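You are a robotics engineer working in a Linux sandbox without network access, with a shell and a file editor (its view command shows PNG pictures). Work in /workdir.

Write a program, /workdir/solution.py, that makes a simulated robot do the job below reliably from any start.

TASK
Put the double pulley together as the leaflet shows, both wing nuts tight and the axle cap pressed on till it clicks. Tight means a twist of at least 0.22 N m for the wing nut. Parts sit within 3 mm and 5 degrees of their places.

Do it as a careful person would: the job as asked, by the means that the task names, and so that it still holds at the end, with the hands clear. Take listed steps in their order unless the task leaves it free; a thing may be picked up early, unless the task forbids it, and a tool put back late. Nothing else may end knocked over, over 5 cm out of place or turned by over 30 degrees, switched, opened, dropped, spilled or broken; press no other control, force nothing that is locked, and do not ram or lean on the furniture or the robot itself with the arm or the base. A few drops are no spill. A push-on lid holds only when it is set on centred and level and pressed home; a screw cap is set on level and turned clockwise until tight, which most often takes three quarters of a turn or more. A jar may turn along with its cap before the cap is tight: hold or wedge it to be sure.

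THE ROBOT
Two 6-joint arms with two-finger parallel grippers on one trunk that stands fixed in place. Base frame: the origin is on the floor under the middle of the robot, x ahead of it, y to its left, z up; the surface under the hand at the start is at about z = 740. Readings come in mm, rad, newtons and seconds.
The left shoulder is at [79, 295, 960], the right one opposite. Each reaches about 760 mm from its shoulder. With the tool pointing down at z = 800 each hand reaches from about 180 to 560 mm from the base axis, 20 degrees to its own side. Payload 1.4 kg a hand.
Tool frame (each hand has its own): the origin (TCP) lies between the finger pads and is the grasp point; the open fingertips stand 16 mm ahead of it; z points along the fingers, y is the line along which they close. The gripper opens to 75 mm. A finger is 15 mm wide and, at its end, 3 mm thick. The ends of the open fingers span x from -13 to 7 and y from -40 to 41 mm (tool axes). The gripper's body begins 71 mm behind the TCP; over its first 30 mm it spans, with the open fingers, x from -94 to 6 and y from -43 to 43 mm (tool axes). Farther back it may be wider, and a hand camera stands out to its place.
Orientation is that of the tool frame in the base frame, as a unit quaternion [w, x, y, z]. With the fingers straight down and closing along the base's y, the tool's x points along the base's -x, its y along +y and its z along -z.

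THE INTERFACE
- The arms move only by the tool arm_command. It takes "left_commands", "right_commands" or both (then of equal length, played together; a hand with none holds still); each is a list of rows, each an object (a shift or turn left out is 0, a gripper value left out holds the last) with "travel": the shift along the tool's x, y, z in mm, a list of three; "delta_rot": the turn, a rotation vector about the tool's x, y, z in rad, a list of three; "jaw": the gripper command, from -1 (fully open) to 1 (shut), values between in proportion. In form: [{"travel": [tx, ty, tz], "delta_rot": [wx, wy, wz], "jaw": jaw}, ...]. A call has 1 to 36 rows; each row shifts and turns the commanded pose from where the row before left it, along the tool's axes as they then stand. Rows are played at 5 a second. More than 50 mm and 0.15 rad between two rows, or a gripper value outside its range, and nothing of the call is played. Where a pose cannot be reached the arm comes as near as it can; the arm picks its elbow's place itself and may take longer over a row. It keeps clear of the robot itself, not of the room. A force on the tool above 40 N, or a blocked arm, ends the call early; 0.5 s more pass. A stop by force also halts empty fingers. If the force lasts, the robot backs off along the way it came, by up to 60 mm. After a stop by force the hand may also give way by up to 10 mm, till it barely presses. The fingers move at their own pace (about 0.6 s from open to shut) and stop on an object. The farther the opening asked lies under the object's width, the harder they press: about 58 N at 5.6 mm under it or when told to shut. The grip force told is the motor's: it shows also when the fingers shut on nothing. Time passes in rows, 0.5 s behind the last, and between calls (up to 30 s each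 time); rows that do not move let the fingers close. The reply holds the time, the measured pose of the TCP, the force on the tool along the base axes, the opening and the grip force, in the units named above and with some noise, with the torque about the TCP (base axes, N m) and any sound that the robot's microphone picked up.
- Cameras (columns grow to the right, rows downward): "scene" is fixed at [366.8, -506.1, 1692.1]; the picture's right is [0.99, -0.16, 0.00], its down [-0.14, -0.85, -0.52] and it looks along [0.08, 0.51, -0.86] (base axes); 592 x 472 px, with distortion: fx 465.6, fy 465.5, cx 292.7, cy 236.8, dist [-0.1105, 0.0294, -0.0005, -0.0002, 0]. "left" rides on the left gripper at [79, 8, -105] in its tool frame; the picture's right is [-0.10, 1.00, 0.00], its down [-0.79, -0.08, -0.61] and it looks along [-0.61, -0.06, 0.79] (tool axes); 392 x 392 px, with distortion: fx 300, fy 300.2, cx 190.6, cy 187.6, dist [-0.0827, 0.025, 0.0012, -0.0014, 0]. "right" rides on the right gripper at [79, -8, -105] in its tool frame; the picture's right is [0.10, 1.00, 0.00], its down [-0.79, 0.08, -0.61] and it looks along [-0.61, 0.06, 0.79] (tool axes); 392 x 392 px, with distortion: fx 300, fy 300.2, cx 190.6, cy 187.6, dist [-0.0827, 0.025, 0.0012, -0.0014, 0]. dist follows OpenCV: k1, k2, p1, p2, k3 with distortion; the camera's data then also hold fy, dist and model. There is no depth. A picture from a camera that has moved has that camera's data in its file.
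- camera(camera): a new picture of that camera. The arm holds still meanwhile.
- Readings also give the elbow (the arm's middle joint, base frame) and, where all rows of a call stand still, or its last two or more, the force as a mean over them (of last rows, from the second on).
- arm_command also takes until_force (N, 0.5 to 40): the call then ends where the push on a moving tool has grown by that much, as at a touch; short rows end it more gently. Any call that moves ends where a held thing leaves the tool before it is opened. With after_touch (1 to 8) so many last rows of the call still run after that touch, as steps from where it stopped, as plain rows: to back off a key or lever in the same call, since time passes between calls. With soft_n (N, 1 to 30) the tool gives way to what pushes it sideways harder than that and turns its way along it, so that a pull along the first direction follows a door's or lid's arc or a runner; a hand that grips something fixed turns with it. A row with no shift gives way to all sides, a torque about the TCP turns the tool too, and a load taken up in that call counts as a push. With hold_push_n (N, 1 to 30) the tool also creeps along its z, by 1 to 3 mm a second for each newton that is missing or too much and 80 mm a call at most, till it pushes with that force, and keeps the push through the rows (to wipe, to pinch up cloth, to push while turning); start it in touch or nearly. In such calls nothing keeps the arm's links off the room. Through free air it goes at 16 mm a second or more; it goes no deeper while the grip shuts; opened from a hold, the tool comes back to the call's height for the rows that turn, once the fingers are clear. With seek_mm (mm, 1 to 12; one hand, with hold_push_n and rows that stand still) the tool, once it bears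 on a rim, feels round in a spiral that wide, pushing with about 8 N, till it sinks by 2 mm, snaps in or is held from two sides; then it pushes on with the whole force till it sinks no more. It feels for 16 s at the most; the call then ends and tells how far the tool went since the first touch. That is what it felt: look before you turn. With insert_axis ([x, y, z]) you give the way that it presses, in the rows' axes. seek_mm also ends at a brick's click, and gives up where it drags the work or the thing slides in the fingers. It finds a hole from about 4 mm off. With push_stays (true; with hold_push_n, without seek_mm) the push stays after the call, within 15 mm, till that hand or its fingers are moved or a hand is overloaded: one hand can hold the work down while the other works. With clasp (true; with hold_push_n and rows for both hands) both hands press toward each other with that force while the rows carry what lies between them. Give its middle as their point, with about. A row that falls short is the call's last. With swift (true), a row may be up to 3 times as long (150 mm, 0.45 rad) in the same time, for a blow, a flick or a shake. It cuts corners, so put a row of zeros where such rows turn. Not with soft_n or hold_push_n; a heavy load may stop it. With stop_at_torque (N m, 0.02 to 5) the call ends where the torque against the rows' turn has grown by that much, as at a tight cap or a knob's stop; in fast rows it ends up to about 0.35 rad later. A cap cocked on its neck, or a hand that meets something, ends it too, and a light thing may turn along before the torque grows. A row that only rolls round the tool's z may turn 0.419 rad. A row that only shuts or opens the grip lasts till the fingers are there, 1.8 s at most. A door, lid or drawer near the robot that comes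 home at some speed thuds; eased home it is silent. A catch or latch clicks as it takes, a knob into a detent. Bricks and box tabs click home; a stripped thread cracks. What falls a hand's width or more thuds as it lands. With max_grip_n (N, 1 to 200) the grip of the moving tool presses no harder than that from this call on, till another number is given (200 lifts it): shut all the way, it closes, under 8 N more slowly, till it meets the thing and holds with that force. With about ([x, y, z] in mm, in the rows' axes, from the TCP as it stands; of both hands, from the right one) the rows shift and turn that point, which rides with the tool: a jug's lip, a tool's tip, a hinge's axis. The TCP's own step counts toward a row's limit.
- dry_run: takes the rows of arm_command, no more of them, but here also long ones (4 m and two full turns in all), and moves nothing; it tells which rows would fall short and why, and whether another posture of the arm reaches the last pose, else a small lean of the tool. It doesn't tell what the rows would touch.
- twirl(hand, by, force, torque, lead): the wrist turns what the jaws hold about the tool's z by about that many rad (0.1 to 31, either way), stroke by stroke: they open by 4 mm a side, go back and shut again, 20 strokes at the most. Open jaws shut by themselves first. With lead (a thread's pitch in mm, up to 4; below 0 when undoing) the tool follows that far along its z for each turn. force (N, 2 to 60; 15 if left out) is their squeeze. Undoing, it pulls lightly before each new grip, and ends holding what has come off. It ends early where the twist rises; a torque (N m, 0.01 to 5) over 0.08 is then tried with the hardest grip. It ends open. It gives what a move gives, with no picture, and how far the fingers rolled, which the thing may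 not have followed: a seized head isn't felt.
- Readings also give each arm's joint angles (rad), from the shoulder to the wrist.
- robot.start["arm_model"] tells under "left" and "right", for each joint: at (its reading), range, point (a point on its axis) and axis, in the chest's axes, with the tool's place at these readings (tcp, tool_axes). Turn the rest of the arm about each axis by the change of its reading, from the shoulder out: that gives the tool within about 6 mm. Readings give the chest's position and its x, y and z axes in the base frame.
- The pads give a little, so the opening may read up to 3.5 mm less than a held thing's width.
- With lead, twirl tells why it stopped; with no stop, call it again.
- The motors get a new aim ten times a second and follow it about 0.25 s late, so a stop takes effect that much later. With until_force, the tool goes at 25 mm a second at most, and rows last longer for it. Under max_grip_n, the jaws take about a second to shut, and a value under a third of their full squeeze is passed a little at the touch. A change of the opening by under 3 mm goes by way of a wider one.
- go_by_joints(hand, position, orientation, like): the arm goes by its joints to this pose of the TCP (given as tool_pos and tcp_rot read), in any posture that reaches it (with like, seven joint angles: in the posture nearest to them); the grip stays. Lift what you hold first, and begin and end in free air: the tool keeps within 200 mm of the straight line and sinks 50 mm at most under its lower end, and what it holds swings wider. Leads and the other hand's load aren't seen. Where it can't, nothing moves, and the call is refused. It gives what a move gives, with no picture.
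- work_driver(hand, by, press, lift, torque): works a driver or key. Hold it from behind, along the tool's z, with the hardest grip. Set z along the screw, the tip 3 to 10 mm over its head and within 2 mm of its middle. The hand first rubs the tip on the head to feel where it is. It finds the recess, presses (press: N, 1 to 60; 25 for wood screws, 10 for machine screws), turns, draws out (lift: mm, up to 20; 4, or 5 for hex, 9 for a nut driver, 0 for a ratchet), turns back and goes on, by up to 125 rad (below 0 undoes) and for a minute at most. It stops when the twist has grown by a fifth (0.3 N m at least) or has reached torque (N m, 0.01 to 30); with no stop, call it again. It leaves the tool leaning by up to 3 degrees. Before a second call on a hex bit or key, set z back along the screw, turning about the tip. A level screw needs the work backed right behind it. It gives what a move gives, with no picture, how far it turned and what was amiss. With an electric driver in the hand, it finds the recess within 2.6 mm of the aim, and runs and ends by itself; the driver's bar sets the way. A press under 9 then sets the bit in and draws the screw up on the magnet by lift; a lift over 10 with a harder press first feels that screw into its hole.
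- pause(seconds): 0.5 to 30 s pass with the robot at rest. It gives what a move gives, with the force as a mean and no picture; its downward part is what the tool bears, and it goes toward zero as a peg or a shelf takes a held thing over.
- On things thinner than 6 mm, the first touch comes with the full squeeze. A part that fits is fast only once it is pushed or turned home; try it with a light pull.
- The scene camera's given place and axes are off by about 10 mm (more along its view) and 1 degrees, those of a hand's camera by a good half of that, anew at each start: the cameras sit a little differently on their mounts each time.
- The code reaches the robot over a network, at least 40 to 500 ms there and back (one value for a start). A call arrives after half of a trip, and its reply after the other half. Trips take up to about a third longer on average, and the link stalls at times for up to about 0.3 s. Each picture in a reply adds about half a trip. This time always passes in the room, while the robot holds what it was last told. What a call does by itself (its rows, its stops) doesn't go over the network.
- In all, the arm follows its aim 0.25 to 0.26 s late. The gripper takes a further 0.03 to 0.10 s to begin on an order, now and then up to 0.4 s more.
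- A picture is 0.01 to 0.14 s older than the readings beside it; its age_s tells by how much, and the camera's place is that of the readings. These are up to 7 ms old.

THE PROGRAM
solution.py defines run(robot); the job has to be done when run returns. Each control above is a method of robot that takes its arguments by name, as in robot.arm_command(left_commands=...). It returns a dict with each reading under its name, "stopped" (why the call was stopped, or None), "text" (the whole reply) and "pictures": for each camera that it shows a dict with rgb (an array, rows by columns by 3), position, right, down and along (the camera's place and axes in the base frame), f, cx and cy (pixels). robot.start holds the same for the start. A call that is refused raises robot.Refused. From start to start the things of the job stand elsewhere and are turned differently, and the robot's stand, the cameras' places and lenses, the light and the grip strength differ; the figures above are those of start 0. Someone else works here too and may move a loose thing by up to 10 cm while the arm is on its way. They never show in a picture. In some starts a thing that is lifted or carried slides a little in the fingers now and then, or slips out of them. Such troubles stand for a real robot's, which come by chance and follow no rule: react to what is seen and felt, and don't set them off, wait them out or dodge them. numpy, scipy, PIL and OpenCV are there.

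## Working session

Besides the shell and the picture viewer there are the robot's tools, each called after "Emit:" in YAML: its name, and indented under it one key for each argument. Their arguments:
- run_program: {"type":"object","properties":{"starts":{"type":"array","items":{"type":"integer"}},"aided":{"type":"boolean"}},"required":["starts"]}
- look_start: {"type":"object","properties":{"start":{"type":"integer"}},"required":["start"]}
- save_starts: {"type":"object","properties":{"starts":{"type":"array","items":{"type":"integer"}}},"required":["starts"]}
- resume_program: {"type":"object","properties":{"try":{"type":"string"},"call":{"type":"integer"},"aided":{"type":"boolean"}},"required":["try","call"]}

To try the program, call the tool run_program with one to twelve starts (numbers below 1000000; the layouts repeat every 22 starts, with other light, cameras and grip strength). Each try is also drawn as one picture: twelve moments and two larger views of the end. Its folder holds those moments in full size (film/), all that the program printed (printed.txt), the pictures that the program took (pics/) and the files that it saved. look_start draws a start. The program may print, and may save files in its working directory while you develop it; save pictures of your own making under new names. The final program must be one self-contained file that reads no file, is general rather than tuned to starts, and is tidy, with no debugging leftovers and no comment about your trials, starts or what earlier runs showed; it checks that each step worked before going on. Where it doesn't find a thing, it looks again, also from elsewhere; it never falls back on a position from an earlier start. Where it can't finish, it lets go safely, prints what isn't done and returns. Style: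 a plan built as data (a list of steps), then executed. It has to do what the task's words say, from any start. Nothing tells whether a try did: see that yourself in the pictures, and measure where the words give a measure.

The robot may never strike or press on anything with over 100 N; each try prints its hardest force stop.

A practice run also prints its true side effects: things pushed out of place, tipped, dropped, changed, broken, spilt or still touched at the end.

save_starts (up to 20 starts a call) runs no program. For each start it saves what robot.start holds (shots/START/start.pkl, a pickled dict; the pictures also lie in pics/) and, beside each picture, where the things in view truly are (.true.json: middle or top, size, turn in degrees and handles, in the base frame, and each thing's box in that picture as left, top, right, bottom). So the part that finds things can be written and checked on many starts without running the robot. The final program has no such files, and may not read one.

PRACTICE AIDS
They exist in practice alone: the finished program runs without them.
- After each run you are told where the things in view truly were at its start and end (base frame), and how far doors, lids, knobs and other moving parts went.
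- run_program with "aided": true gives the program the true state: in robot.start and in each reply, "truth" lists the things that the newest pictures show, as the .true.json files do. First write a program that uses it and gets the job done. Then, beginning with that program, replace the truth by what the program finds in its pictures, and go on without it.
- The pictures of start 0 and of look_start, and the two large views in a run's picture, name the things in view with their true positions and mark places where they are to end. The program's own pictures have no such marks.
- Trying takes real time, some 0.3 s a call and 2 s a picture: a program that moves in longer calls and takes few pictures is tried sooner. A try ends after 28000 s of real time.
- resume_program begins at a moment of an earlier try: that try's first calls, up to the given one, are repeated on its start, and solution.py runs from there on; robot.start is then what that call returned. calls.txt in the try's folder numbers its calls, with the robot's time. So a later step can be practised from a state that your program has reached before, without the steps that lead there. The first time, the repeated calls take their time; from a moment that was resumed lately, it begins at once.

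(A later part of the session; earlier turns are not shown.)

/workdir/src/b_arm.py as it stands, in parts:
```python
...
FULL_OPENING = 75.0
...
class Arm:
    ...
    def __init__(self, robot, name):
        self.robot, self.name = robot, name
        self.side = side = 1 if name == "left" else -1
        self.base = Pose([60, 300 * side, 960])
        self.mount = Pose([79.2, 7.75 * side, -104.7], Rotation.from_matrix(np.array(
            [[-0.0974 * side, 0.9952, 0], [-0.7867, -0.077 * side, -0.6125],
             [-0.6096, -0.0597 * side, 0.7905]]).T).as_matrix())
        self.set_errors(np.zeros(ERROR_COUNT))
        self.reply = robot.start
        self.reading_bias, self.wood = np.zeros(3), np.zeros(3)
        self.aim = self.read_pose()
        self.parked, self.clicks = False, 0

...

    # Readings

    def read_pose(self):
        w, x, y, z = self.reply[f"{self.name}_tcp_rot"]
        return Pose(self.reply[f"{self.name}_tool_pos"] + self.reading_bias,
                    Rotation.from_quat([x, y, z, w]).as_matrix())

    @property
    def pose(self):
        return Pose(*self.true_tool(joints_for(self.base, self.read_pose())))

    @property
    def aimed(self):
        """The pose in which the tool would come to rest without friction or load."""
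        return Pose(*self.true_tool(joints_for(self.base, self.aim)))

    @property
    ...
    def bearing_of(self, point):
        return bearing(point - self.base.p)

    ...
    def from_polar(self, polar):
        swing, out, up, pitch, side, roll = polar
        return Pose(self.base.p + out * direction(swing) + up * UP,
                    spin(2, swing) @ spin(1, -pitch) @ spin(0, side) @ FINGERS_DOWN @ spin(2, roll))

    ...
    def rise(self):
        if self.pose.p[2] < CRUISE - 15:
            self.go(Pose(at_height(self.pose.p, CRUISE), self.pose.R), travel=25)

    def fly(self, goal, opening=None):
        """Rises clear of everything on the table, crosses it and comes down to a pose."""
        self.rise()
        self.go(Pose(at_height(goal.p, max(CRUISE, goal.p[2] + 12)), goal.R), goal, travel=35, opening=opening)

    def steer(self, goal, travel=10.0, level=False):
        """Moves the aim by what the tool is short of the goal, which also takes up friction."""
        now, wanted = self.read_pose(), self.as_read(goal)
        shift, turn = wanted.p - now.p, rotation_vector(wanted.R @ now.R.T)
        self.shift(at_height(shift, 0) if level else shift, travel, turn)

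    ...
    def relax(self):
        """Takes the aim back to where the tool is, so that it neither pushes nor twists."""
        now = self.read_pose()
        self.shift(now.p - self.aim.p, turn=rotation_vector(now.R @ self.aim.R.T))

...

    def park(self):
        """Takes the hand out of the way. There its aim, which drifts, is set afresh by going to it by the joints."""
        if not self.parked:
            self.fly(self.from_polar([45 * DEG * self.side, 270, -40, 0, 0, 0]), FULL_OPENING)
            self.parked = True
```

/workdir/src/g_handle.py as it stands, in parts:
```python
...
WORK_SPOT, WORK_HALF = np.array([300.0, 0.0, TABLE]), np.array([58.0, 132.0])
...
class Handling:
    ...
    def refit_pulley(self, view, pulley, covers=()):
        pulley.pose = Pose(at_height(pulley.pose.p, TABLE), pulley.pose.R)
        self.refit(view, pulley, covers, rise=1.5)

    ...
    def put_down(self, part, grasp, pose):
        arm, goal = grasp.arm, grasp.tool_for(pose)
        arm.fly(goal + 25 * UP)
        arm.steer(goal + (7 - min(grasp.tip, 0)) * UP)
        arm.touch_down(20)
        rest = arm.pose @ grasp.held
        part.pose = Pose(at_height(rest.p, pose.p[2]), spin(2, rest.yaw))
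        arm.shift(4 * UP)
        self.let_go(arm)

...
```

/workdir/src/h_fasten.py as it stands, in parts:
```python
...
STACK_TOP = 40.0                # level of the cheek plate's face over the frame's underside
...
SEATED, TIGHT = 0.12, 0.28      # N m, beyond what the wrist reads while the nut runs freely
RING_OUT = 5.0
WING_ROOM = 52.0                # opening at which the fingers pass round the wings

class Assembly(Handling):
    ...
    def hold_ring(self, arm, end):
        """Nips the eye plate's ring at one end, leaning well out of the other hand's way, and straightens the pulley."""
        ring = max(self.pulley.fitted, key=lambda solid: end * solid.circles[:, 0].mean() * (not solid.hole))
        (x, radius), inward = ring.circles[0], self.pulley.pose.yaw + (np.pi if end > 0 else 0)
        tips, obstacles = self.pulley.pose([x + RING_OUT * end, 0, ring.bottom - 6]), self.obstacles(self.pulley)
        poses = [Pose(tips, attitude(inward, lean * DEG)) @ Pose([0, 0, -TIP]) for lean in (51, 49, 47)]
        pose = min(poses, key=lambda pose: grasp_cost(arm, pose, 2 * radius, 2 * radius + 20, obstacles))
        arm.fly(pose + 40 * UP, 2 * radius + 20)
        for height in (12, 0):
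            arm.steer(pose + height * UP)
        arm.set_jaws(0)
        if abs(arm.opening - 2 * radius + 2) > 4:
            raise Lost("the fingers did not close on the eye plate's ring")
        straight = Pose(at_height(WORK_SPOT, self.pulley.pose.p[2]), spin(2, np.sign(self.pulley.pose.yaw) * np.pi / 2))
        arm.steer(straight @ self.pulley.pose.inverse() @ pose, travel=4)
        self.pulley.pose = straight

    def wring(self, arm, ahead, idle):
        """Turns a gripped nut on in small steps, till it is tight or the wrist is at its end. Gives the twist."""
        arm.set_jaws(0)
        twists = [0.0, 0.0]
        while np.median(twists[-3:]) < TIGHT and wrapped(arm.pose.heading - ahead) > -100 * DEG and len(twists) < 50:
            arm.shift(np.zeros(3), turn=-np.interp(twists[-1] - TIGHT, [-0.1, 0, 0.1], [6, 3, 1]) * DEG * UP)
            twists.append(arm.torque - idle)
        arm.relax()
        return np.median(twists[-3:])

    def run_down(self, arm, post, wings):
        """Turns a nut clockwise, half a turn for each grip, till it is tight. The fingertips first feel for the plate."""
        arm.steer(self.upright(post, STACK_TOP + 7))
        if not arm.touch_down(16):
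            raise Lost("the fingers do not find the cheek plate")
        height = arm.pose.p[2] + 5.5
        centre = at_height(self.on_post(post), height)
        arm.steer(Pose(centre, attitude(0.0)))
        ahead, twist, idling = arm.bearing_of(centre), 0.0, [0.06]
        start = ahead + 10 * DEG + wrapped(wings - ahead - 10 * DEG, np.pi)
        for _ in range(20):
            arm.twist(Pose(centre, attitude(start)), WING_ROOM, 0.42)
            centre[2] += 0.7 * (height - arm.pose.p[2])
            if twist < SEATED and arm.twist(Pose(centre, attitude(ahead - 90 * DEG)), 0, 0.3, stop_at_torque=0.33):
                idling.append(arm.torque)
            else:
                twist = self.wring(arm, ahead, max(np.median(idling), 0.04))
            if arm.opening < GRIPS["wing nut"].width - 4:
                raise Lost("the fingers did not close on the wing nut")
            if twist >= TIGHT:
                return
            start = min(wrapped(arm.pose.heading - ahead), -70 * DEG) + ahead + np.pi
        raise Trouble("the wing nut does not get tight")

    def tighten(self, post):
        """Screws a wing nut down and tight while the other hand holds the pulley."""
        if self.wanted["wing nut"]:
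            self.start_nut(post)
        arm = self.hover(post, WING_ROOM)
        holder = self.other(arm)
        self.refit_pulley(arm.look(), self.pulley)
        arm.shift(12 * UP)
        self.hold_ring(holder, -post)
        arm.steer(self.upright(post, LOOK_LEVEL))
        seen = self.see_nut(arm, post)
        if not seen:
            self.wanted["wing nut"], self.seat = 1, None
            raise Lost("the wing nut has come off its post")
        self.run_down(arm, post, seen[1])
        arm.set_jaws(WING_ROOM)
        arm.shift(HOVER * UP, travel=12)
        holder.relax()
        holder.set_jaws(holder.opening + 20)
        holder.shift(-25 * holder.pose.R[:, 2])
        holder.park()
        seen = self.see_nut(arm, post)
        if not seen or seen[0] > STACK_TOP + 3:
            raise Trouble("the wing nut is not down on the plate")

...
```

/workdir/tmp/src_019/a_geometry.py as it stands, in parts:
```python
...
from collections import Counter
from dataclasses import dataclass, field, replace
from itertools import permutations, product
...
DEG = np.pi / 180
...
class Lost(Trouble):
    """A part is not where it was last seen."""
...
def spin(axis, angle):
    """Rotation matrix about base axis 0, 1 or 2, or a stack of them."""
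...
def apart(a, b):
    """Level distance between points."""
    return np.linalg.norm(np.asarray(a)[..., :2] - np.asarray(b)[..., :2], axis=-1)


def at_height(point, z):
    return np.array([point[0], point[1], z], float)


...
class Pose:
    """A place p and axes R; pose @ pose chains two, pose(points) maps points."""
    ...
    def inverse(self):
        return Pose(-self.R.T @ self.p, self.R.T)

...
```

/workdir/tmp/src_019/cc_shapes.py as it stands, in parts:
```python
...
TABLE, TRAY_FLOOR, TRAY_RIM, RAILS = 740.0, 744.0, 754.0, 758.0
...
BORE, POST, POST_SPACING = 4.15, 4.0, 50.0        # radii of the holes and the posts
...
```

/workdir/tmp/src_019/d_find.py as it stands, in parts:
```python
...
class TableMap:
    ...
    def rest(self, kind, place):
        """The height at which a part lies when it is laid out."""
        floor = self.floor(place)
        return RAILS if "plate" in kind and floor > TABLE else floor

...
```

```bash
cd /workdir; sed -E 's/ +/ /g; s/ [0-9]+s\]/]/' runs/020_start18/trace.txt | sed -E "s/(TRUTH \[\('pulley fr', [^)]*\)).*/\1/" | cut -c1-700 | awk '{ if (length($0)>150 && $0 !~ /gbj/) print substr($0,1,150); else print }'
```

```text
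[0] lag at park [0.35 1.25 1.72]
[1] l run 3 [256.23 491.6 913.2 ] h46.4 lag [-0.75 0.65 1.32] F [-0.9 -1.7 -1.3] Mz 0.02 w 74.4 
[1] lag with offset [ 5.25 0.65 -6.68]
[2] after gbj [ 0.85 0.15 -1.28] 0.8000000000000682 time: 981.1
left_tool_pos: [250.1, 488.6, 917.7]
left_tcp_rot: [-0.02, -0.374, 0.927, 0.01]
left_force: [0.5, 1.1, -0.4]
left_moment: [0.01, -0.03, 0.02]
left_width: 74.4
left_gripper_force: 0.1
left_joint angles: [-0.761, 0.208, 0.0, 1.85, 1.115, 1.604, 0.007]
left_elbow: [114.0, 351.0, 1218.1]
right_tool_pos: [268.1, -43.5, 834.2]
right_tcp_rot: [-0.005, 0.372, 0.928, 0.006]
right_force: [1.2, 0.3, -1.1]
right_moment: [0.03, -0.04, 0.0]
right_width: 27.9
right_gripper_force: 0.0
right_joint angles: [0.749, 0.363, 0.0, 2.004, 0.768, 1.557, 1.511]
right_elbow: [143.0, -223.0, 1207.1]
chest position: [-0.1, 0.0, 959.9]
chest axes: [[1.0, 0.0, 0.0], [0.0, 1.0, 0.0], [0.0, 0.0, 1.0]]
[3] l run 10 [266.62 543.39 862.01] h5.4 lag [ 0.94 -1.72 1.99] F [-0.4 0. 0.1] Mz -0.01 w 74.4 
[4] l run 12 [441.8 520.72 901.62] h-54.8 lag [0.77 0.73 1.55] F [-0.1 -0.5 -0.4] Mz -0.05 w 74.4 
[5] l run 7 [567.18 483.81 862.32] h-64.4 lag [-0.26 -0.86 2.31] F [-0.1 0.1 0. ] Mz 0.01 w 74.4 
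[6] l run 5 [551.15 387.59 856.32] h-74.6 lag [-1.29 0.76 -3.65] F [ 0.7 0. -0.8] Mz -0.01 w 74.4 
[7] l run 4 [558.35 300.94 856.44] h-84.6 lag [-1.66 0.93 -3.56] F [ 0.4 0.1 -0.1] Mz 0.05 w 74.4 
[8] l run 5 [592.86 208.31 863.62] h-94.3 lag [1.08 2.1 3.59] F [-0.9 -0.3 -0.6] Mz 0.02 w 74.4 
[9] l run 7 [528.02 30.22 896.86] h-114.5 lag [ 0.34 0.2 -3.11] F [ 1.2 -1.1 0.6] Mz 0.03 w 74.4 
[10] l run 7 [468.17 33.46 896.74] h-118.1 lag [0. 0. 0.] F [-1.6 1.2 -0.7] Mz 0.01 w 74.4 ['left hand out of reach, approached as far as the arm can:
[11] l run 8 [434.75 233.24 901.93] h-95.4 lag [ 0.55 -0.77 1.89] F [ 0.8 -0.3 0.4] Mz -0.04 w 74.4 
[12] l run 6 [375.03 353.59 901.21] h-75.5 lag [-0.1 -1.96 1.22] F [ 0.6 -0.3 -0.3] Mz 0.01 w 74.4 
[13] l run 17 [267.19 374.18 900.94] h19.4 lag [ 0.45 -1.06 0.92] F [-0.5 0. -0.5] Mz 0.03 w 74.4 
[14] l run 8 [471.82 450.88 903.43] h19.8 lag [-1.63 0.41 3.35] F [-1.2 -0.5 0.2] Mz 0.02 w 74.4 
[15] l fly 13 [251.56 490.57 921.64] h44.6 lag [ 0.65 -0.35 1.62] F [0.8 0.6 0.5] Mz 0.03 w 74.4 
[16] r rise 2 [265.39 -43.74 848. ] h-40.9 lag [-2. 0.73 -1.98] F [-0.3 -0.5 -1.3] Mz 0.04 w 27.9 
[17] r fly 34 [ 251.09 -488.55 921.99] h-45.0 lag [0.2 2.38 1.95] F [ 0.7 -1.1 0. ] Mz 0.0 w 74.7 
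[17] lag at park [0.2 2.38 1.95]
[18] r run 3 [ 254.7 -486.81 912.96] h-43.9 lag [-2.3 4.18 0.95] F [-0.4 0. -0.4] Mz 0.01 w 74.7 
[18] lag with offset [ 3.7 4.18 -7.05]
[19] after gbj [ 0.8 1.38 -2.45] 0.8999999999999773 time: 1021.0
left_tool_pos: [249.7, 488.0, 920.4]
left_tcp_rot: [-0.018, -0.37, 0.929, 0.006]
left_force: [0.2, -0.3, -0.1]
left_moment: [0.01, 0.0, -0.01]
left_width: 74.4
left_gripper_force: 0.1
left_joint angles: [-0.764, 0.202, 0.0, 1.847, 1.122, 1.595, -0.007]
left_elbow: [113.0, 351.0, 1219.1]
right_tool_pos: [254.4, -492.6, 916.6]
right_tcp_rot: [-0.006, 0.404, 0.915, -0.005]
right_force: [0.6, -0.4, 0.7]
right_moment: [-0.01, -0.01, 0.03]
right_width: 74.7
right_gripper_force: 0.1
right_joint angles: [-0.782, 0.209, 0.0, 1.848, 1.091, 1.583, 0.052]
right_elbow: [113.1, -353.1, 1218.0]
chest position: [-0.1, 0.0, 959.9]
chest axes: [[1.0, 0.0, 0.0], [0.0, 1.0, 0.0], [0.0, 0.0, 1.0]]
[20] r run 10 [ 265.11 -543.75 861.98] h-5.3 lag [-0.57 1.4 1.96] F [0.9 1.3 0. ] Mz -0.02 w 74.7 
[21] r run 12 [ 441.5 -520.49 901.82] h54.6 lag [ 0.49 -0.48 1.79] F [-1.5 0.7 0.4] Mz 0.0 w 74.7 
[22] r run 7 [ 567.13 -485.51 862.13] h64.3 lag [-0.29 -0.81 2.12] F [-1.9 0.6 0.3] Mz 0.01 w 74.7 
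[23] r run 5 [ 552.15 -387.28 857.49] h74.6 lag [-0.27 -0.44 -2.48] F [ 2.2 -1. -0.1] Mz 0.02 w 74.7 
[24] r run 4 [ 557.59 -300.03 856.89] h84.5 lag [-2.42 -0.03 -3.1 ] F [-0.4 -1.1 -0.2] Mz 0.0 w 74.7 
[25] r run 5 [ 591.72 -206.44 862.46] h-265.6 lag [-0.05 -0.21 2.44] F [-2.2 -0.3 -0.5] Mz -0.01 w 74.7 
[26] r run 7 [526.3 -30.61 893.37] h-245.4 lag [-1.39 -0.56 -6.61] F [ 0.3 -0.6 -1.5] Mz 0.0 w 74.7 
[27] r run 7 [352.82 -56.33 896.33] h-235.0 lag [ 1.7 -0.54 -3.67] F [ 0.5 -0.1 -0.1] Mz -0.04 w 74.7 
[28] r run 7 [ 433.86 -230.97 899.88] h-264.7 lag [-0.39 3.06 -0.1 ] F [0. 0.6 0.2] Mz -0.02 w 74.7 
[29] r run 6 [ 376.08 -353.73 899.24] h75.3 lag [ 0.92 1.85 -0.74] F [ 1.1 0.3 -1.4] Mz 0.01 w 74.7 
[30] r run 17 [ 267.13 -374.81 899.74] h-19.3 lag [ 0.36 0.46 -0.26] F [ 1.9 -0.3 -0.5] Mz 0.01 w 74.7 
[31] r run 8 [ 471.17 -450.68 900.85] h-20.0 lag [-2.3 -0.21 0.83] F [1.2 0.3 0.2] Mz -0.08 w 74.7 
[32] r fly 13 [ 249.83 -490.05 919.95] h-44.7 lag [-1.1 0.88 -0.05] F [-0.2 -0.9 0.8] Mz 0.0 w 74.7 
[33] l fly 26 [298.16 45.04 833.46] h-0.3 lag [-0.37 -0.6 5.35] F [ 0. -0.3 0.8] Mz 0.02 w 51.5 
[34] fit frame [278.73 -0.97 738.5 ] -112.3 d [-1.2 -0.26 -1.5 ] -0.4 s=0.52 
[34] TRUTH [('pulley fr', [280.0, -1.0], 68.0, [740.0, 792.0])
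[34] hold_ring 1
[35] r fly 28 [245.82 -82.82 802.3 ] h67.6 lag [ 0.3 -0.71 0.87] F [-0.5 -1. 0. ] Mz -0.02 w 47.7 
[36] r steer 4 [245.94 -81.16 773.44] h67.8 lag [0.71 0.27 0.9 ] F [ 0. -1. 0.9] Mz -0.01 w 47.7 
[37] r steer 3 [244.9 -81.62 762.32] h67.9 lag [0.06 0.75 1.81] F [ 1.4 -0.3 -1. ] Mz -0.05 w 47.7 
[38] r hold_ring 2 [245.17 -82.15 761.82] h67.7 lag [0.36 0.25 1.31] F [-0.5 -0.7 0.5] Mz 0.03 w 27.0 
[39] r steer 15 [293.84 -84.65 762.55] h-269.6 lag [-5.82 3.32 2.52] F [-2.1 -0.3 0.1] Mz 0.02 w 27.0 
[40] fit frame [295.54 -5.43 738.5 ] -89.7 d [-4.46 -5.43 -1.5 ] 0.3 s=0.35 
[40] fit frame [292.88 2.24 737.8 ] -89.1 d [ 0.15 0.05 -0.7 ] -0.0 s=0.53 WIDE
[40] TRUTH [('pulley fr', [294.0, 2.0], 91.0, [740.0, 792.0])
[41] r run 2 [295.79 -85.09 762.62] h-268.9 lag [-11.92 2.72 2.52] F [-1.9 -0.3 3.2] Mz 0.08 w 27.0 
[42] r run 2 [294.74 -84.35 762.79] h-268.9 lag [-4.92 3.52 2.72] F [0.3 0.5 1.2] Mz 0.07 w 27.0 
[43] r relax 2 [294.25 -83.74 762.89] h-268.7 lag [-0.5 0.6 0.1] F [ 0.8 -0.3 0.9] Mz -0.02 w 27.0 
[44] r run 2 [294.45 -83.93 762.79] h-268.7 lag [-0.3 0.4 0. ] F [ 0. 0.5 -0.2] Mz -0.01 w 47.1 
[45] r run 4 [ 296.09 -101.31 778.27] h-268.8 lag [ 0.4 1.14 -1.43] F [ 0.8 -0.7 -0.3] Mz -0.02 w 47.1 
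[46] fit frame [293.09 2.15 738.5 ] -88.4 d [ 0.21 -0.09 -1.5 ] 0.7 s=0.51 
[46] TRUTH [('pulley fr', [294.0, 2.0], 92.0, [740.0, 792.0])
[46] hold_ring 1
[47] r rise 5 [ 294.47 -101.61 847.95] h-268.6 lag [-1.62 -0.3 -2.03] F [ 0.3 -1.1 0.1] Mz 0.0 w 47.1 
[48] r fly 4 [294.51 -90.74 803.5 ] h-268.4 lag [-1.25 -0.52 2.92] F [ 0.2 -0.9 0.6] Mz 0.02 w 47.7 
[49] r steer 5 [295.08 -90.41 770.86] h-268.5 lag [-1.9 -0.66 1.22] F [0.4 0.3 0. ] Mz 0.0 w 47.7 
[50] r steer 3 [296.39 -88.68 759.53] h-268.1 lag [-1.24 0.92 0.2 ] F [0.5 0.1 0.5] Mz -0.01 w 47.7 
[51] r hold_ring 2 [296.58 -89.17 759.64] h-268.1 lag [-1.04 0.42 0.3 ] F [-0.2 0.3 -0.1] Mz -0.02 w 25.7 
[52] r steer 3 [296.63 -90.2 759.72] h-269.1 lag [-4.42 2.65 -0.54] F [-0.9 1.8 0.3] Mz 0.07 w 25.7 
[53] fit frame [294.23 0.1 741.5 ] -86.6 d [-5.77 0.1 1.5 ] 3.4 s=0.40 
[53] fit frame [294.62 2.34 737.5 ] -88.0 d [ 0.25 0.16 -1. ] -0.1 s=0.53 WIDE
[53] TRUTH [('pulley fr', [295.0, 2.0], 92.0, [740.0, 792.0])
[54] r run 2 [298.08 -91. 759.47] h-269.0 lag [-11.02 1.75 -0.84] F [-1.7 0.1 -1. ] Mz 0.16 w 25.7 
[55] r run 2 [297.21 -90.85 759.65] h-269.1 lag [-3.82 1.95 -0.64] F [ 0.2 0.1 -0.5] Mz 0.07 w 25.7 
[56] r relax 2 [296.6 -90.17 759.53] h-269.0 lag [-0.6 0.7 -0.1] F [0.7 0.3 0.6] Mz 0.01 w 25.7 
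[57] r run 2 [296. -90.57 759.04] h-268.9 lag [-1.2 0.3 -0.6] F [ 0.4 -0.6 0.5] Mz -0.02 w 45.6 
[58] r run 4 [ 297.47 -108.81 773.54] h-269.0 lag [-0.43 1.11 -1.87] F [ 0.2 -0.1 -0.6] Mz 0.0 w 45.6 
[59] fit frame [294.85 1.69 738.5 ] -87.7 d [ 0.23 -0.64 -1.5 ] 0.3 s=0.51 
[59] TRUTH [('pulley fr', [296.0, 1.0], 93.0, [740.0, 792.0])
[59] hold_ring 1
[60] r rise 6 [ 295.53 -110.02 847.4 ] h-269.0 lag [-1.94 -1.21 -2.58] F [0.4 0. 0.3] Mz 0.02 w 45.6 
[61] r fly 4 [299.18 -93.45 801.8 ] h-268.0 lag [0.52 0.23 1.23] F [ 0.1 -0.1 0.7] Mz 0.0 w 47.7 
[62] r steer 4 [298.12 -93.31 772.6 ] h-267.4 lag [-0.05 0.57 1.26] F [-0.1 0.3 1.1] Mz -0.04 w 47.7 
[63] r steer 3 [296.76 -93.98 759.97] h-267.4 lag [-2.01 0.23 0.65] F [-0.6 0.1 1.2] Mz 0.0 w 47.7 
[64] r hold_ring 2 [297.56 -94.88 759.19] h-267.6 lag [-1.21 -0.67 -0.15] F [-0.1 0. 0. ] Mz -0.01 w 0.0 
[64] the fingers did not close on the eye plate's ring
[65] fit frame [298.34 2.77 738.5 ] -86.6 d [ 3.49 1.08 -1.5 ] 1.1 s=0.35 
[65] fit frame [295.33 11.28 738.2 ] -86.7 d [ 0.04 -0.02 -0.3 ] 0.0 s=0.55 WIDE
[65] TRUTH [('pulley fr', [296.0, 10.0], 93.0, [740.0, 792.0])
[66] r run 2 [306.39 -93.25 760.1 ] h-267.5 lag [-0.41 0.93 0.75] F [-0.5 -0.6 0.6] Mz -0.02 w 0.0 
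[67] r run 2 [298.44 -94.3 757.78] h-267.5 lag [-0.31 -0.07 -1.55] F [ 0.3 -0.7 0. ] Mz 0.02 w 0.0 
[68] r relax 2 [297.94 -94.01 757.67] h-267.5 lag [-0.5 0.3 -0.1] F [-0.3 -0.6 -0.4] Mz -0.02 w 0.0 
[69] r run 2 [297.94 -94.02 757.67] h-267.7 lag [-0.5 0.3 -0.1] F [-0.4 -0.6 0.2] Mz -0.01 w 20.1 
[70] r run 4 [ 298.64 -111.58 773.53] h-267.6 lag [-1.02 1.38 -0.48] F [ 0.8 0.4 -0.4] Mz 0.0 w 20.1 
[71] fit frame [295.17 11.36 738.5 ] -86.7 d [-0.16 0.08 -1.5 ] 0.0 s=0.54 
[71] TRUTH [('pulley fr', [296.0, 10.0], 93.0, [740.0, 792.0])
[71] hold_ring 1
[72] r rise 6 [ 295.44 -111.33 847.65] h-267.5 lag [-3.2 0.26 -2.31] F [0.4 0.2 0.2] Mz 0.0 w 20.1 
[73] r fly 5 [300.67 -85.77 802.43] h-266.6 lag [-0.17 1.12 1.87] F [-0.7 0.7 0.6] Mz -0.03 w 48.0 
[74] r steer 4 [300.48 -86.8 771.61] h-266.7 lag [-0.52 1.25 0.92] F [-0.3 0.3 0.4] Mz -0.05 w 48.0 
[75] r steer 3 [300.13 -87.16 760.49] h-266.7 lag [-1.24 1. 0.84] F [ 0. 0.3 -0.1] Mz -0.01 w 48.0 
[76] r hold_ring 2 [301.11 -86.98 760.38] h-266.8 lag [-0.24 1.2 0.74] F [ 0.2 -0.7 0.8] Mz 0.04 w 0.0 
[76] the fingers did not close on the eye plate's ring
[77] fit frame [296.53 15.23 738.5 ] -86.1 d [ 1.36 3.87 -1.5 ] 0.6 s=0.49 
[77] TRUTH [('pulley fr', [297.0, 14.0], 94.0, [740.0, 792.0])
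[78] r run 2 [308.14 -87.23 760.02] h-266.8 lag [-1.24 0.9 0.34] F [ 0.4 1. -0.9] Mz 0.0 w 0.0 
[79] r run 2 [299.79 -88.87 758.01] h-266.9 lag [-1.54 -0.7 -1.66] F [ 0.8 -0.4 -1.5] Mz 0.0 w 0.0 
[80] r relax 2 [298.89 -88.78 757.8 ] h-266.9 lag [-0.9 0.1 -0.2] F [-0.1 -0.8 0.3] Mz 0.03 w 0.0 
[81] r run 2 [298.99 -88.87 757.8 ] h-266.9 lag [-0.8 0. -0.2] F [-0.3 0.3 -0.2] Mz 0.03 w 20.1 
[82] r run 4 [ 300.69 -105.65 773.96] h-266.9 lag [-0.52 1.92 -0.22] F [ 1.2 0.4 -1.5] Mz 0.02 w 20.1 
[83] l rise 3 [296.28 46.08 849.33] h-0.4 lag [-1.13 0.49 -0.7 ] F [-0.7 0. -0.3] Mz -0.04 w 51.5 
[84] l fly 26 [251.35 490.4 920.35] h44.6 lag [ 0.43 -0.52 0.31] F [0.4 0.1 0.9] Mz 0.01 w 74.4 
[85] r rise 6 [ 298.54 -104.9 847.3 ] h-266.7 lag [-2.14 0.78 -2.67] F [ 0.7 0.1 -0.4] Mz 0.0 w 20.1 
[86] r fly 21 [299.01 -33.72 829.86] h-0.0 lag [-0.86 0.89 3.37] F [-0.3 -0.7 -0.2] Mz 0.04 w 52.1 
[87] fit frame [296.79 15.34 739.3 ] -85.7 d [ 0.26 0.11 -0.7 ] 0.4 s=0.54 
[87] TRUTH [('pulley fr', [297.0, 14.0], 94.0, [740.0, 792.0])
[87] hold_ring -1
[88] l fly 28 [289.24 111.74 803. ] h-85.7 lag [-0.33 0.25 1.61] F [-0.9 -0.6 0.6] Mz -0.02 w 61.4 
[89] l steer 4 [289.92 111.39 773.47] h-85.8 lag [0.02 0.13 1.69] F [ 1.1 -0.8 0.4] Mz 0.02 w 61.4 
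[90] l steer 3 [288.94 111.26 762.21] h-85.7 lag [-0.62 -0.09 2.54] F [ 0.3 -0.1 -0.8] Mz 0.01 w 61.4 
[91] l hold_ring 2 [288.21 111.19 760.9 ] h-85.7 lag [-1.32 -0.19 1.24] F [-0.1 0.7 1.2] Mz -0.01 w 40.9 
[92] l steer 6 [297.6 101.09 761.15] h-89.2 lag [-3.77 4.55 0.99] F [-0.8 2.1 1.2] Mz -0.03 w 40.9 
[93] fit frame [301.07 5.48 739. ] -91.0 d [ 1.07 5.48 -1. ] -1.0 s=0.45 
[93] fit frame [301. 5.55 740. ] -90.8 d [-0.05 0. 0. ] 0.0 s=0.54 WIDE
[93] TRUTH [('pulley fr', [301.0, 5.0], 89.0, [740.0, 792.0])
[94] l run 2 [303.14 98.48 761.3 ] h-90.0 lag [-6.37 1.95 1.09] F [-0.4 0.4 -0.2] Mz -0.01 w 40.9 
[95] l run 2 [301.87 97.46 761.05] h-89.9 lag [0.53 0.85 0.89] F [-0.4 1.4 3.1] Mz -0.06 w 40.9 
[96] l relax 2 [302.28 98.15 761.16] h-89.9 lag [0.4 0.7 0.1] F [ 0.4 -0.4 -1.2] Mz 0.05 w 40.9 
[97] l run 2 [300.54 98.76 760.46] h-89.7 lag [-1.3 1.3 -0.6] F [0.4 0.9 0.4] Mz -0.02 w 61.1 
[98] l run 4 [301.8 115.36 776.38] h-89.6 lag [-0.5 -1.08 -0.67] F [ 0.2 -0.2 -0.9] Mz 0.0 w 61.1 
[99] fit frame [303.84 1.9 739.5 ] -91.7 d [ 2.84 -3.65 -0.5 ] -0.9 s=0.48 
[99] TRUTH [('pulley fr', [304.0, 1.0], 88.0, [740.0, 792.0])
[99] hold_ring -1
[100] l rise 5 [301.22 115.56 849.79] h-89.7 lag [-0.58 0.19 -0.22] F [-2.2 0. 0.4] Mz -0.02 w 61.1 
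[101] l fly 4 [307.09 100.94 805.1 ] h-91.8 lag [ 0.3 -1.37 3.48] F [-0.1 0. 0.1] Mz -0.02 w 62.0 
[102] l steer 5 [306.67 101.52 775.02] h-91.6 lag [ 0.2 -2.16 4.94] F [0.2 1.3 0.4] Mz 0.02 w 62.0 
[103] l steer 3 [304.79 102.77 760.29] h-91.7 lag [-1.85 -1.67 3.68] F [ 0.1 -0.2 -0.2] Mz 0.01 w 62.0 
[104] l hold_ring 2 [305.24 103.45 759.9 ] h-91.9 lag [-1.45 -0.97 3.28] F [-0.7 0.3 0.5] Mz -0.03 w 39.1 
[105] l steer 3 [300.66 101.78 759.99] h-90.0 lag [-0.82 0.39 1.69] F [ 0.8 1.8 -0.1] Mz -0.04 w 39.1 
[106] fit frame [305.03 1.17 739.2 ] -91.0 d [ 5.03 1.17 -0.8 ] -1.0 s=0.49 
[106] TRUTH [('pulley fr', [305.0, 0.0], 89.0, [740.0, 792.0])
[107] l run 2 [302.53 102.9 759.82] h-89.9 lag [-7.12 1.59 1.49] F [-2.8 2.3 3.2] Mz -0.12 w 39.1 
[108] l run 2 [300.76 101.78 759.99] h-90.0 lag [-0.72 0.39 1.69] F [0.5 2.5 2.7] Mz -0.05 w 39.1 
[109] l relax 2 [301.15 102.87 760.1 ] h-89.7 lag [0.4 1.1 0.1] F [ 0.6 -0.5 0.2] Mz 0.1 w 39.1 
[110] l run 2 [300.55 101.98 759.98] h-89.9 lag [-0.2 0.2 0. ] F [ 0.1 0.4 -0.8] Mz 0.01 w 59.2 
[111] l run 4 [300.68 119.06 775.8 ] h-90.2 lag [-0.65 -1.56 -0.31] F [ 0.6 -0.2 -0.8] Mz 0.01 w 59.2 
[112] fit frame [304.58 0.67 740. ] -90.6 d [-0.45 -0.5 0. ] 0.4 s=0.53 
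[112] TRUTH [('pulley fr', [305.0, 0.0], 89.0, [740.0, 792.0])
[112] hold_ring -1
[113] l rise 5 [298.21 120.16 848.78] h-90.3 lag [-2.48 1.1 -1.21] F [ 0.6 -1. -0.1] Mz 0.03 w 59.2 
[114] l fly 4 [304.62 104.31 806.3 ] h-90.8 lag [-0.94 0.22 4.17] F [ 0.1 -0.1 0.5] Mz -0.04 w 62.0 
[115] l steer 5 [304.25 104.02 772.34] h-90.7 lag [-2.3 0.13 2.43] F [-0.1 -0.4 0.4] Mz 0.0 w 62.0 
[116] l steer 3 [307.01 103.9 761.67] h-90.2 lag [-0.81 -0.09 2.05] F [ 0. -0.5 -0.2] Mz -0.03 w 62.0 
[117] l hold_ring 2 [305.64 104.48 760.45] h-90.4 lag [-2.21 0.51 0.85] F [-0.4 -0.6 0.4] Mz 0.0 w 38.1 
[118] l steer 3 [303.99 104.14 760.62] h-89.8 lag [ 1.79 1.21 -0.59] F [ 0.7 -0.2 -1.2] Mz 0.02 w 38.1 
[119] fit frame [306.51 0.57 738.5 ] -91.8 d [ 6.51 0.57 -1.5 ] -1.8 s=0.45 
[119] TRUTH [('pulley fr', [306.0, 0.0], 87.0, [740.0, 792.0])
[120] l run 2 [305.75 105.16 760.95] h-89.6 lag [-4.61 2.31 -0.29] F [ 0.1 -0.2 -1.3] Mz -0.03 w 37.8 
[121] l run 2 [302.64 105.99 759.39] h-89.3 lag [0. 0. 0.] F [-0.1 -0.4 0.4] Mz -0.02 w 0.0 stopped in row 2 (left hand): the held thing left the tool
```

```bash
cd /workdir; cat > dev/ed.py <<'E'
def sub(f,a,b):
    f='/workdir/src/'+f; s=open(f).read(); assert s.count(a)==1,(f,a,s.count(a)); open(f,'w').write(s.replace(a,b))
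def span(f,a,b,new):
    f='/workdir/src/'+f; s=open(f).read(); i=s.index(a); j=s.index(b,i) if b else len(s); open(f,'w').write(s[:i]+new+s[j:])
E
python - <<'E'
exec(open('/workdir/dev/ed.py').read())
f='b_arm.py'
sub(f,"self.parked, self.clicks = False, 0","self.parked, self.adrift, self.clicks = False, True, 0")
sub(f,"                self.aim = self.read_pose()\n            if stopped and","                self.aim, self.adrift = self.read_pose(), True\n            if stopped and")
sub(f,'''    def fly(self, goal, opening=None):
        """Rises clear of everything on the table, crosses it and comes down to a pose."""
        self.rise()
''','''    def renew_aim(self):
        """Rows only add up, so the robot's aim drifts from ours; naming the pose outright puts that right."""
        x, y, z, w = Rotation.from_matrix(self.aim.R).as_quat()
        with suppress(self.robot.Refused):
            self.reply = self.robot.go_by_joints(hand=self.name, position=self.aim.p.tolist(), orientation=[w, x, y, z],
                                                 like=list(self.reply[f"{self.name}_joint angles"]))
            self.adrift = False

    def fly(self, goal, opening=None):
        """Rises clear of everything on the table, crosses it and comes down to a pose."""
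        self.rise()
        if self.adrift:
            self.renew_aim()
''')
span(f,'    def park(self):',None,'''    def park(self):
        if not self.parked:
            self.fly(self.from_polar([45 * DEG * self.side, 270, -40, 0, 0, 0]), FULL_OPENING)
            self.parked = self.adrift = True
''')
sub(f,"self.parked, self.adrift, self.clicks = False, True, 0","self.parked, self.adrift, self.clicks = False, False, 0")
sub('a_geometry.py',"from dataclasses import","from contextlib import suppress\nfrom dataclasses import")
f='h_fasten.py'
sub(f,'RING_OUT = 5.0\n','')
sub(f,'x + RING_OUT * end','x + end')
span(f,'        if abs(arm.opening - 2 * radius + 2) > 4:','    def wring(','''        if abs(arm.opening - 2 * radius + 1) > 3:
            raise Lost("the fingers did not close on the eye plate's ring")
        now = self.pulley.pose
        straight = Pose(at_height(WORK_SPOT, now.p[2]), spin(2, np.sign(now.yaw) * np.pi / 2))
        if apart(now(np.outer([-1, 1], [POST_SPACING, 0, 0])), straight(np.outer([-1, 1], [POST_SPACING, 0, 0]))).max() > 10:
            held = arm.pose.inverse() @ now
            arm.steer(straight @ held.inverse(), travel=4)
            arm.relax()
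            self.pulley.pose = (arm.pose @ held).standing(TABLE)

''')
sub(f,'''    def run_down(self, arm, post, wings):''','''    def run_down(self, arm, post, level, wings):''')
sub(f,'''ahead, twist, idling = arm.bearing_of(centre), 0.0, [0.06]''','''ahead, twist, idling = arm.bearing_of(centre), SEATED * (level < STACK_TOP + 3), [0.06]''')
sub(f,'self.run_down(arm, post, seen[1])','self.run_down(arm, post, *seen)')
sub(f,'seen[0] > STACK_TOP + 3:','seen[0] > STACK_TOP + 2:')
sub('a_geometry.py','''    @property
    def yaw(self):''','''    def standing(self, z):
        """The same place and turn, but upright and at that height."""
        return Pose(at_height(self.p, z), spin(2, self.yaw))

    @property
    def yaw(self):''')
sub('g_handle.py','''        rest = arm.pose @ grasp.held
        part.pose = Pose(at_height(rest.p, pose.p[2]), spin(2, rest.yaw))
''','''        part.pose = (arm.pose @ grasp.held).standing(pose.p[2])
''')
sub('g_handle.py','pulley.pose = Pose(at_height(pulley.pose.p, TABLE), pulley.pose.R)','pulley.pose = pulley.pose.standing(TABLE)')
E
export R=019; . dev/show.sh; show 34 345 400 135; python dev/plates.py 019 | head -60
```

```text
[345] fit wheel [292.68 -2.18 800.31] 10.2 d [0.02 0.25 0. ] 0.0 s=0.55 
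[345] fit frame [292.16 -0.96 738.5 ] -90.2 d [ 0.64 -0.44 -1.5 ] -0.5 s=0.57 
[346] l steer 2 [293.06 -0.25 814.8 ] h-106.0 lag [ 2.1 -2.81 2.18] F [-0.3 -0.3 -0.1] Mz 0.0 w 50.8 
[347] l steer 2 [291.87 2.29 804.93] h-106.3 lag [ 1.2 -1.22 1.01] F [ 0.1 -0.9 -0.2] Mz 0.0 w 50.8 
[348] fit wheel [291.13 1.16 787.97] 9.6 d [-0.03 0.06 0. ] 0.0 s=0.58 
[348] fit frame [292.41 -0.13 738.5 ] -90.1 d [ 0.24 0.82 -1.5 ] 0.2 s=0.54 
[349] l steer 2 [292.55 1.52 804.72] h-106.3 lag [ 0.72 -1.09 0.83] F [-0.9 0.3 -0.5] Mz -0.03 w 50.8 
[350] fit wheel [291.67 -0.34 787.69] 9.6 d [-0.11 -0.02 0. ] 0.0 s=0.58 
[350] fit frame [292.18 -0.36 738.5 ] -89.7 d [-0.22 -0.22 -1.5 ] 0.4 s=0.54 
[351] l find_post 5 [293.17 1.8 796.94] h-106.3 lag [ 1.36 -0.97 2.23] F [ 0.6 0.4 -0.6] Mz -0.05 w 50.8 
[351] slide_down wheel
[352] l steer 4 [292.33 1.17 787.17] h-105.9 lag [ 0.89 -1.14 1.5 ] F [0. 0.3 0.8] Mz -0.03 w 50.8 
[353] l steer 4 [293.6 2.01 779.13] h-105.4 lag [ 1.71 -0.39 2.44] F [-0.3 0.7 -0.1] Mz -0.02 w 50.8 
[354] l steer 4 [292.73 1.52 768.86] h-105.5 lag [ 1.62 -0.17 1.13] F [0.3 0.8 1.1] Mz -0.02 w 50.8 
[355] l steer 3 [293. 1.69 762.04] h-105.5 lag [1.82 0.24 1.62] F [-0.5 0.2 -0.7] Mz -0.02 w 50.8 
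[356] l let_go 2 [293.58 0.62 761.29] h-105.5 lag [ 2.42 -0.86 0.92] F [ 0.9 -0.2 0.9] Mz 0.01 w 63.7 
[357] l let_go 4 [293.42 1.01 788.29] h-105.5 lag [ 2.22 0.14 -4.08] F [-1.3 1.2 -0.3] Mz -0.03 w 63.7 
[358] fit frame [291.76 0.41 738.7 ] -90.1 d [-0.42 0.77 -1.3 ] -0.4 s=0.58 
[358] sits s=0.78
[358] TRUTH [('pulley fr', [293.0, -1.0], 90.0, [740.0, 792.0]), ('pulley wh', [293.0, -1.0], 101.0, [744.0, 757.0]), ('brass spa', [29
[358] CHECKPOINT put the lower wheel on the axle True real 929
[358] STEP lay the eye plate on
[358] pick_up eye plate left held [ 0. 0.09 10.14] lean 10 cost 1.70
[359] l rise 5 [293.95 0.67 847.81] h-105.5 lag [ 0.55 -0.41 -2.22] F [-0.6 2.8 -0.8] Mz -0.04 w 63.7 
[360] l fly 32 [509.07 401.95 803.27] h65.6 lag [1.07 0.3 3.34] F [0.4 0.4 0.5] Mz -0.01 w 74.8 
[361] fit eye plate [507.74 401.57 758. ] -113.9 d [-1.79 0.65 0. ] 0.4 s=0.67 
[362] l steer 3 [506.61 401.29 784.33] h66.0 lag [ 1.5 -0.72 3.67] F [ 0.2 -0.6 -0.1] Mz -0.03 w 74.8 
[363] l steer 2 [506.27 401.22 774.55] h66.0 lag [ 1.58 -1.76 3.25] F [-0.3 -0.1 0.2] Mz -0.01 w 74.8 
[364] l steer 2 [505.05 402.55 769.41] h66.4 lag [ 0.41 -1.42 2.63] F [-0.7 -0.7 1.1] Mz -0.02 w 74.8 
[365] l steer 2 [505.92 402.07 767.98] h66.3 lag [ 0.12 -1.59 2.61] F [ 0.3 -0.6 0.1] Mz -0.02 w 74.8 
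[366] l pick_up 2 [506.85 402.17 767.59] h66.3 lag [ 1.02 -1.49 2.21] F [-1.3 -0.3 0.7] Mz 0.03 w 57.5 
[366] find_post eye plate left held [0.14 0. 9.74] lean 10 cost 1.70 52.0
[367] l rise 6 [503.39 400.04 839.66] h66.3 lag [ -3.43 -2.12 -10.54] F [ 0. 0. -1.8] Mz 0.02 w 57.5 
[368] l fly 29 [296.79 -0.85 826.83] h-89.3 lag [ 3.38 -1.04 0.56] F [ 0.4 -0.9 -0.8] Mz 0.05 w 57.5 
[368] line_up eye plate left held [0.14 0. 9.74] lean 10 cost 1.70 [0. 0. 0.]
[369] l steer 5 [372.61 -1.79 814.65] h-90.1 lag [ 1.8 -3.41 -3. ] F [-1.2 1.4 -2. ] Mz 0.02 w 57.5 
[370] l steer 2 [362.51 4.08 813.04] h-89.6 lag [ 1.92 0.27 -8.4 ] F [ 1.6 -2.1 -2.6] Mz -0.02 w 57.5 
[371] fit eye plate [360.72 4.87 802.41] 90.1 d [ 0.05 0.29 -0.8 ] 0.1 s=0.54 
[371] fit frame [291.08 -2.29 738.5 ] -90.3 d [-0.68 -2.7 -1.5 ] -0.2 s=0.57 
[372] l steer 4 [292.7 -2.01 819.45] h-90.2 lag [ 1.89 1.12 -5.97] F [ 1.5 -2.5 -2.2] Mz 0.03 w 57.5 
[373] l steer 3 [294.73 -4.71 813.11] h-90.3 lag [ 3.95 -0.78 0.35] F [-0.3 -0.7 -0.6] Mz 0.0 w 57.5 
[374] l steer 3 [292.55 -2.97 803.01] h-90.1 lag [ 3.8 -1.01 -0.03] F [ 0.4 -1.4 -1.9] Mz 0.01 w 57.5 
[375] l find_post 6 [292.84 -3.39 800.09] h-90.2 lag [ 4.1 -1.51 7.19] F [ 0. -0.4 3.4] Mz -0.05 w 57.5 
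[376] l find_post 4 [290.7 -0.21 807.04] h-90.0 lag [ 1.9 1.89 -10.01] F [ 0.3 -0.1 -2.3] Mz -0.03 w 57.5 
[376] line_up eye plate left held [ 0.42 0.21 10.52] lean 10 cost 1.70 [0. 0. 0.]
[377] l steer 5 [373.78 -7.58 825.99] h-90.4 lag [ 2.23 -2.68 -2.73] F [-0.1 0.5 -2. ] Mz 0.02 w 57.5 
[378] l steer 2 [361.06 0.97 813.39] h-89.9 lag [ 1.67 1.23 -8.37] F [ 2.5 -2.2 -1. ] Mz -0.01 w 57.5 
[379] fit eye plate [359.82 1.08 803.33] 89.9 d [ 0.2 -0.04 -0.2 ] 0.0 s=0.54 
[379] fit frame [291.4 -2.77 738.5 ] -90.4 d [ 0.32 -0.48 -1.5 ] -0.1 s=0.55 
[380] l steer 4 [292.89 -4.21 819.16] h-90.4 lag [ 1.62 0.11 -6.15] F [ 1.9 -2.5 -2.2] Mz 0.03 w 57.5 
[381] l steer 3 [294.79 -4.96 812.98] h-90.2 lag [ 3.41 -1.59 -0.18] F [-0.5 0.2 -0.6] Mz 0.0 w 57.5 
[382] l steer 2 [291.62 -2.2 801.32] h-90.1 lag [ 2. -0.61 -2.52] F [ 0.1 0.1 -0.9] Mz 0.02 w 57.5 
[383] l steer 2 [292.99 -2.38 801.09] h-90.3 lag [ 1.98 0.17 -2.72] F [ 0.8 -0.8 -0.3] Mz -0.04 w 57.5 
[384] l steer 2 [292.21 -2.39 801.4 ] h-90.5 lag [ 1.16 0.94 -2.42] F [-0.3 -0.4 -1.3] Mz -0.02 w 57.5 
[385] l steer 2 [293.41 -3.51 801.86] h-90.5 lag [ 1.54 0.62 -1.92] F [-2.1 1.8 -1.9] Mz -0.01 w 57.5 
[386] l find_post 5 [294.09 -4.95 800.4 ] h-90.5 lag [ 2.24 -0.88 5.45] F [-1.3 1.1 2. ] Mz -0.03 w 57.5 
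[387] l find_post 4 [293.43 -4.07 810.15] h-90.6 lag [ 1.54 0.22 -8.85] F [ 0.2 0. -2.5] Mz 0.01 w 57.5 
[387] line_up eye plate left held [ 0.38 0.24 10.72] lean 10 cost 1.70 [0.8 0. 0. ]
[388] l steer 5 [374.3 -7.5 825.53] h-90.3 lag [ 2.12 -3.62 -2.23] F [-0.7 2.1 -1.6] Mz 0.0 w 57.5 
[389] l steer 2 [360.71 0.62 811.4 ] h-90.0 lag [ 0.79 0.58 -10.13] F [ 1.6 -0.9 -1.8] Mz -0.02 w 57.5 
[390] fit eye plate [358.52 0.82 800.76] 89.6 d [ 0.15 -0.14 -0.2 ] 0.0 s=0.56 
[390] fit frame [290.92 -2.55 738.5 ] -90.3 d [-0.48 0.22 -1.5 ] 0.1 s=0.57 
[391] l steer 4 [295.23 -2.77 820.91] h-90.2 lag [ 2.51 0.61 -6.48] F [ 0.4 -0.4 -1.6] Mz 0.01 w 57.5 
[392] l steer 3 [294.34 -2.84 811.54] h-90.1 lag [ 3.49 0.64 -2.17] F [-0.5 1.1 -1.7] Mz -0.05 w 57.5 
[393] l steer 2 [293.1 -4.13 805.55] h-90.3 lag [ 3.17 -0.65 -0.35] F [ 0.1 0.4 -1.6] Mz 0.0 w 57.5 
[394] l steer 2 [293.1 -3.43 804.38] h-90.2 lag [ 2.85 -1.25 -1.55] F [ 0.9 0.1 -1.1] Mz -0.02 w 57.5 
[395] l find_post 6 [292.9 -3.57 800.69] h-90.2 lag [ 2.65 -1.45 5.83] F [0.2 0.4 0.7] Mz -0.02 w 57.5 
[396] l find_post 4 [292.35 -2.32 810.96] h-90.1 lag [ 2.05 0.05 -7.97] F [-0.1 -0.3 -2.9] Mz 0.02 w 57.5 
[396] line_up eye plate left held [ 0.24 0.19 10.93] lean 10 cost 1.70 [-0.71 0.65 0. ]
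[397] l steer 5 [373.24 -6.82 824.82] h-90.5 lag [ 1.93 -3.61 -2.29] F [-0.6 1.1 -1.7] Mz -0.04 w 57.5 
[398] l steer 2 [360.27 1.53 811.94] h-89.7 lag [ 0.6 0.99 -9.85] F [ 0.8 -0.2 -1.2] Mz 0.01 w 57.5 
[399] fit eye plate [358.46 2.34 801.41] 89.9 d [0.25 0.09 0.2 ] 0.0 s=0.56 
[399] fit frame [290.68 -2.1 738.5 ] -90.5 d [-0.24 0.45 -1.5 ] -0.2 s=0.57 
[400] l steer 4 [293.16 -1.74 820.63] h-90.6 lag [ 2.16 1.18 -6.3 ] F [-0.6 -0.1 -1.7] Mz -0.01 w 57.5 
_start0 eye l n 3 h -91 aside [70.  -0.2] slid err [1.1 0.7] yaw 0.1 z -0.5 dz -7.4 s 0.63 0.56 after [ 0.1 -0.   1. ]
_start2 eye l n 1 h -92 aside [68.6 -0.8] slid err [1.  1.5] yaw 0.0 z -0.2 dz -9.4 s 0.53 0.58 after [-0.4  0.4 -0.1]
_start2 che l n 3 h -92 aside [69.8 -1.4] slid err [0.2 0.2] yaw 0.4 z -0.7 dz -10.2 s 0.69 0.60 after [0.8 0.9 0. ]
_start7 eye l n 1 h -88 aside [68.1  5. ] slid err [0.8 0.4] yaw -0.2 z 0.5 dz -11.5 s 0.66 0.63 after [0.7 0.1 0.2]
_start7 che l n 14 h -89 aside [69.6  0.8] slid err [1.1 2.2] yaw -0.1 z 0.0 dz -8.9 s 0.71 0.58 after [0.5 1.8 1.5]
_start9 eye l n 8 h -92 aside [69.9  2.3] slid err [ 0.2 -0.5] yaw -0.1 z -0.4 dz -11.2 s 0.58 0.58 after [0.6 0.7 0.4]
_start9 che l n 1 h -89 aside [69.6 -0.8] slid err [0.4 0.3] yaw 0.2 z 0.3 dz -11.1 s 0.68 0.56 after [ 0.2  0.8 -0.3]
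start15 eye l n 1 h -91 aside [67.9  0.2] slid err [0.3 0.1] yaw 0.2 z -0.5 dz -11.7 s 0.58 0.59 after [-0.3  0.3  0.4]
start15 che l n 2 h -91 aside [69.1 -0.9] slid err [0.9 0.4] yaw 0.0 z 0.2 dz -12.0 s 0.66 0.58 after [ 0.8  0.6 -0.5]
start16 eye l n 2 h -87 aside [67.8  5.5] slid err [ 0.9 -0.1] yaw 0.2 z 0.9 dz -11.8 s 0.59 0.60 after [0.4 1.3 0.1]
start16 che l n 1 h -87 aside [69.3  6.4] slid err [-0.1  1.1] yaw 0.4 z 0.7 dz -10.4 s 0.68 0.57 after [0.2 1.1 0. ]
start18 eye l n 1 h -87 aside [68.8  5.5] slid err [0.7 0.9] yaw 0.3 z -0.8 dz -10.8 s 0.60 0.60 after [-0.1  0.1  0.1]
start18 che l n 6 h -90 aside [70.5  2.8] slid err [0.3 1.6] yaw 0.1 z -1.1 dz -7.3 s 0.68 0.57 after [-0.2  0.6 -0.2]
start19 eye l n 2 h -90 aside [70.5  2.6] slid err [-0.3 -0.7] yaw -0.1 z 1.0 dz -12.4 s 0.62 0.60 after [-0.2  0.  -0.9]
start19 che l n 3 h -91 aside [68.9  2.7] slid err [0.7 0.8] yaw 0.3 z 1.0 dz -8.2 s 0.70 0.59 after [ 0.6  0.2 -1.3]
start21 eye l n 1 h -90 aside [67.2  3.4] slid err [0.2 0.6] yaw -0.1 z -1.5 dz -8.6 s 0.65 0.50 after [-0.5  0.5  0.3]
start21 che l n 2 h -87 aside [70.6  3.4] slid err [0.2 0. ] yaw 0.1 z -1.0 dz -10.6 s 0.67 0.59 after [0.4 0.  0. ]
start26 eye l n 1 h -88 aside [70.6 -0.7] slid err [0.6 1.2] yaw 0.1 z 1.5 dz -12.1 s 0.61 0.58 after [0.3 0.8 0. ]
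start26 che l n 3 h -91 aside [68.1  3. ] slid err [0.7 0.1] yaw 0.0 z 1.5 dz -10.3 s 0.67 0.55 after [ 0.3  0.9 -0.3]
start34 eye l n 1 h -90 aside [68.7  3.2] slid err [-0.5  0.6] yaw -0.2 z -1.5 dz -16.6 s 0.57 0.53 after [-0.3  0.6  0.7]
start34 che l n 2 h -91 aside [65.8  3.2] slid err [-0.2  0.3] yaw -0.1 z -0.7 dz -12.4 s 0.67 0.57 after [-0.   1.2 -0.6]
```

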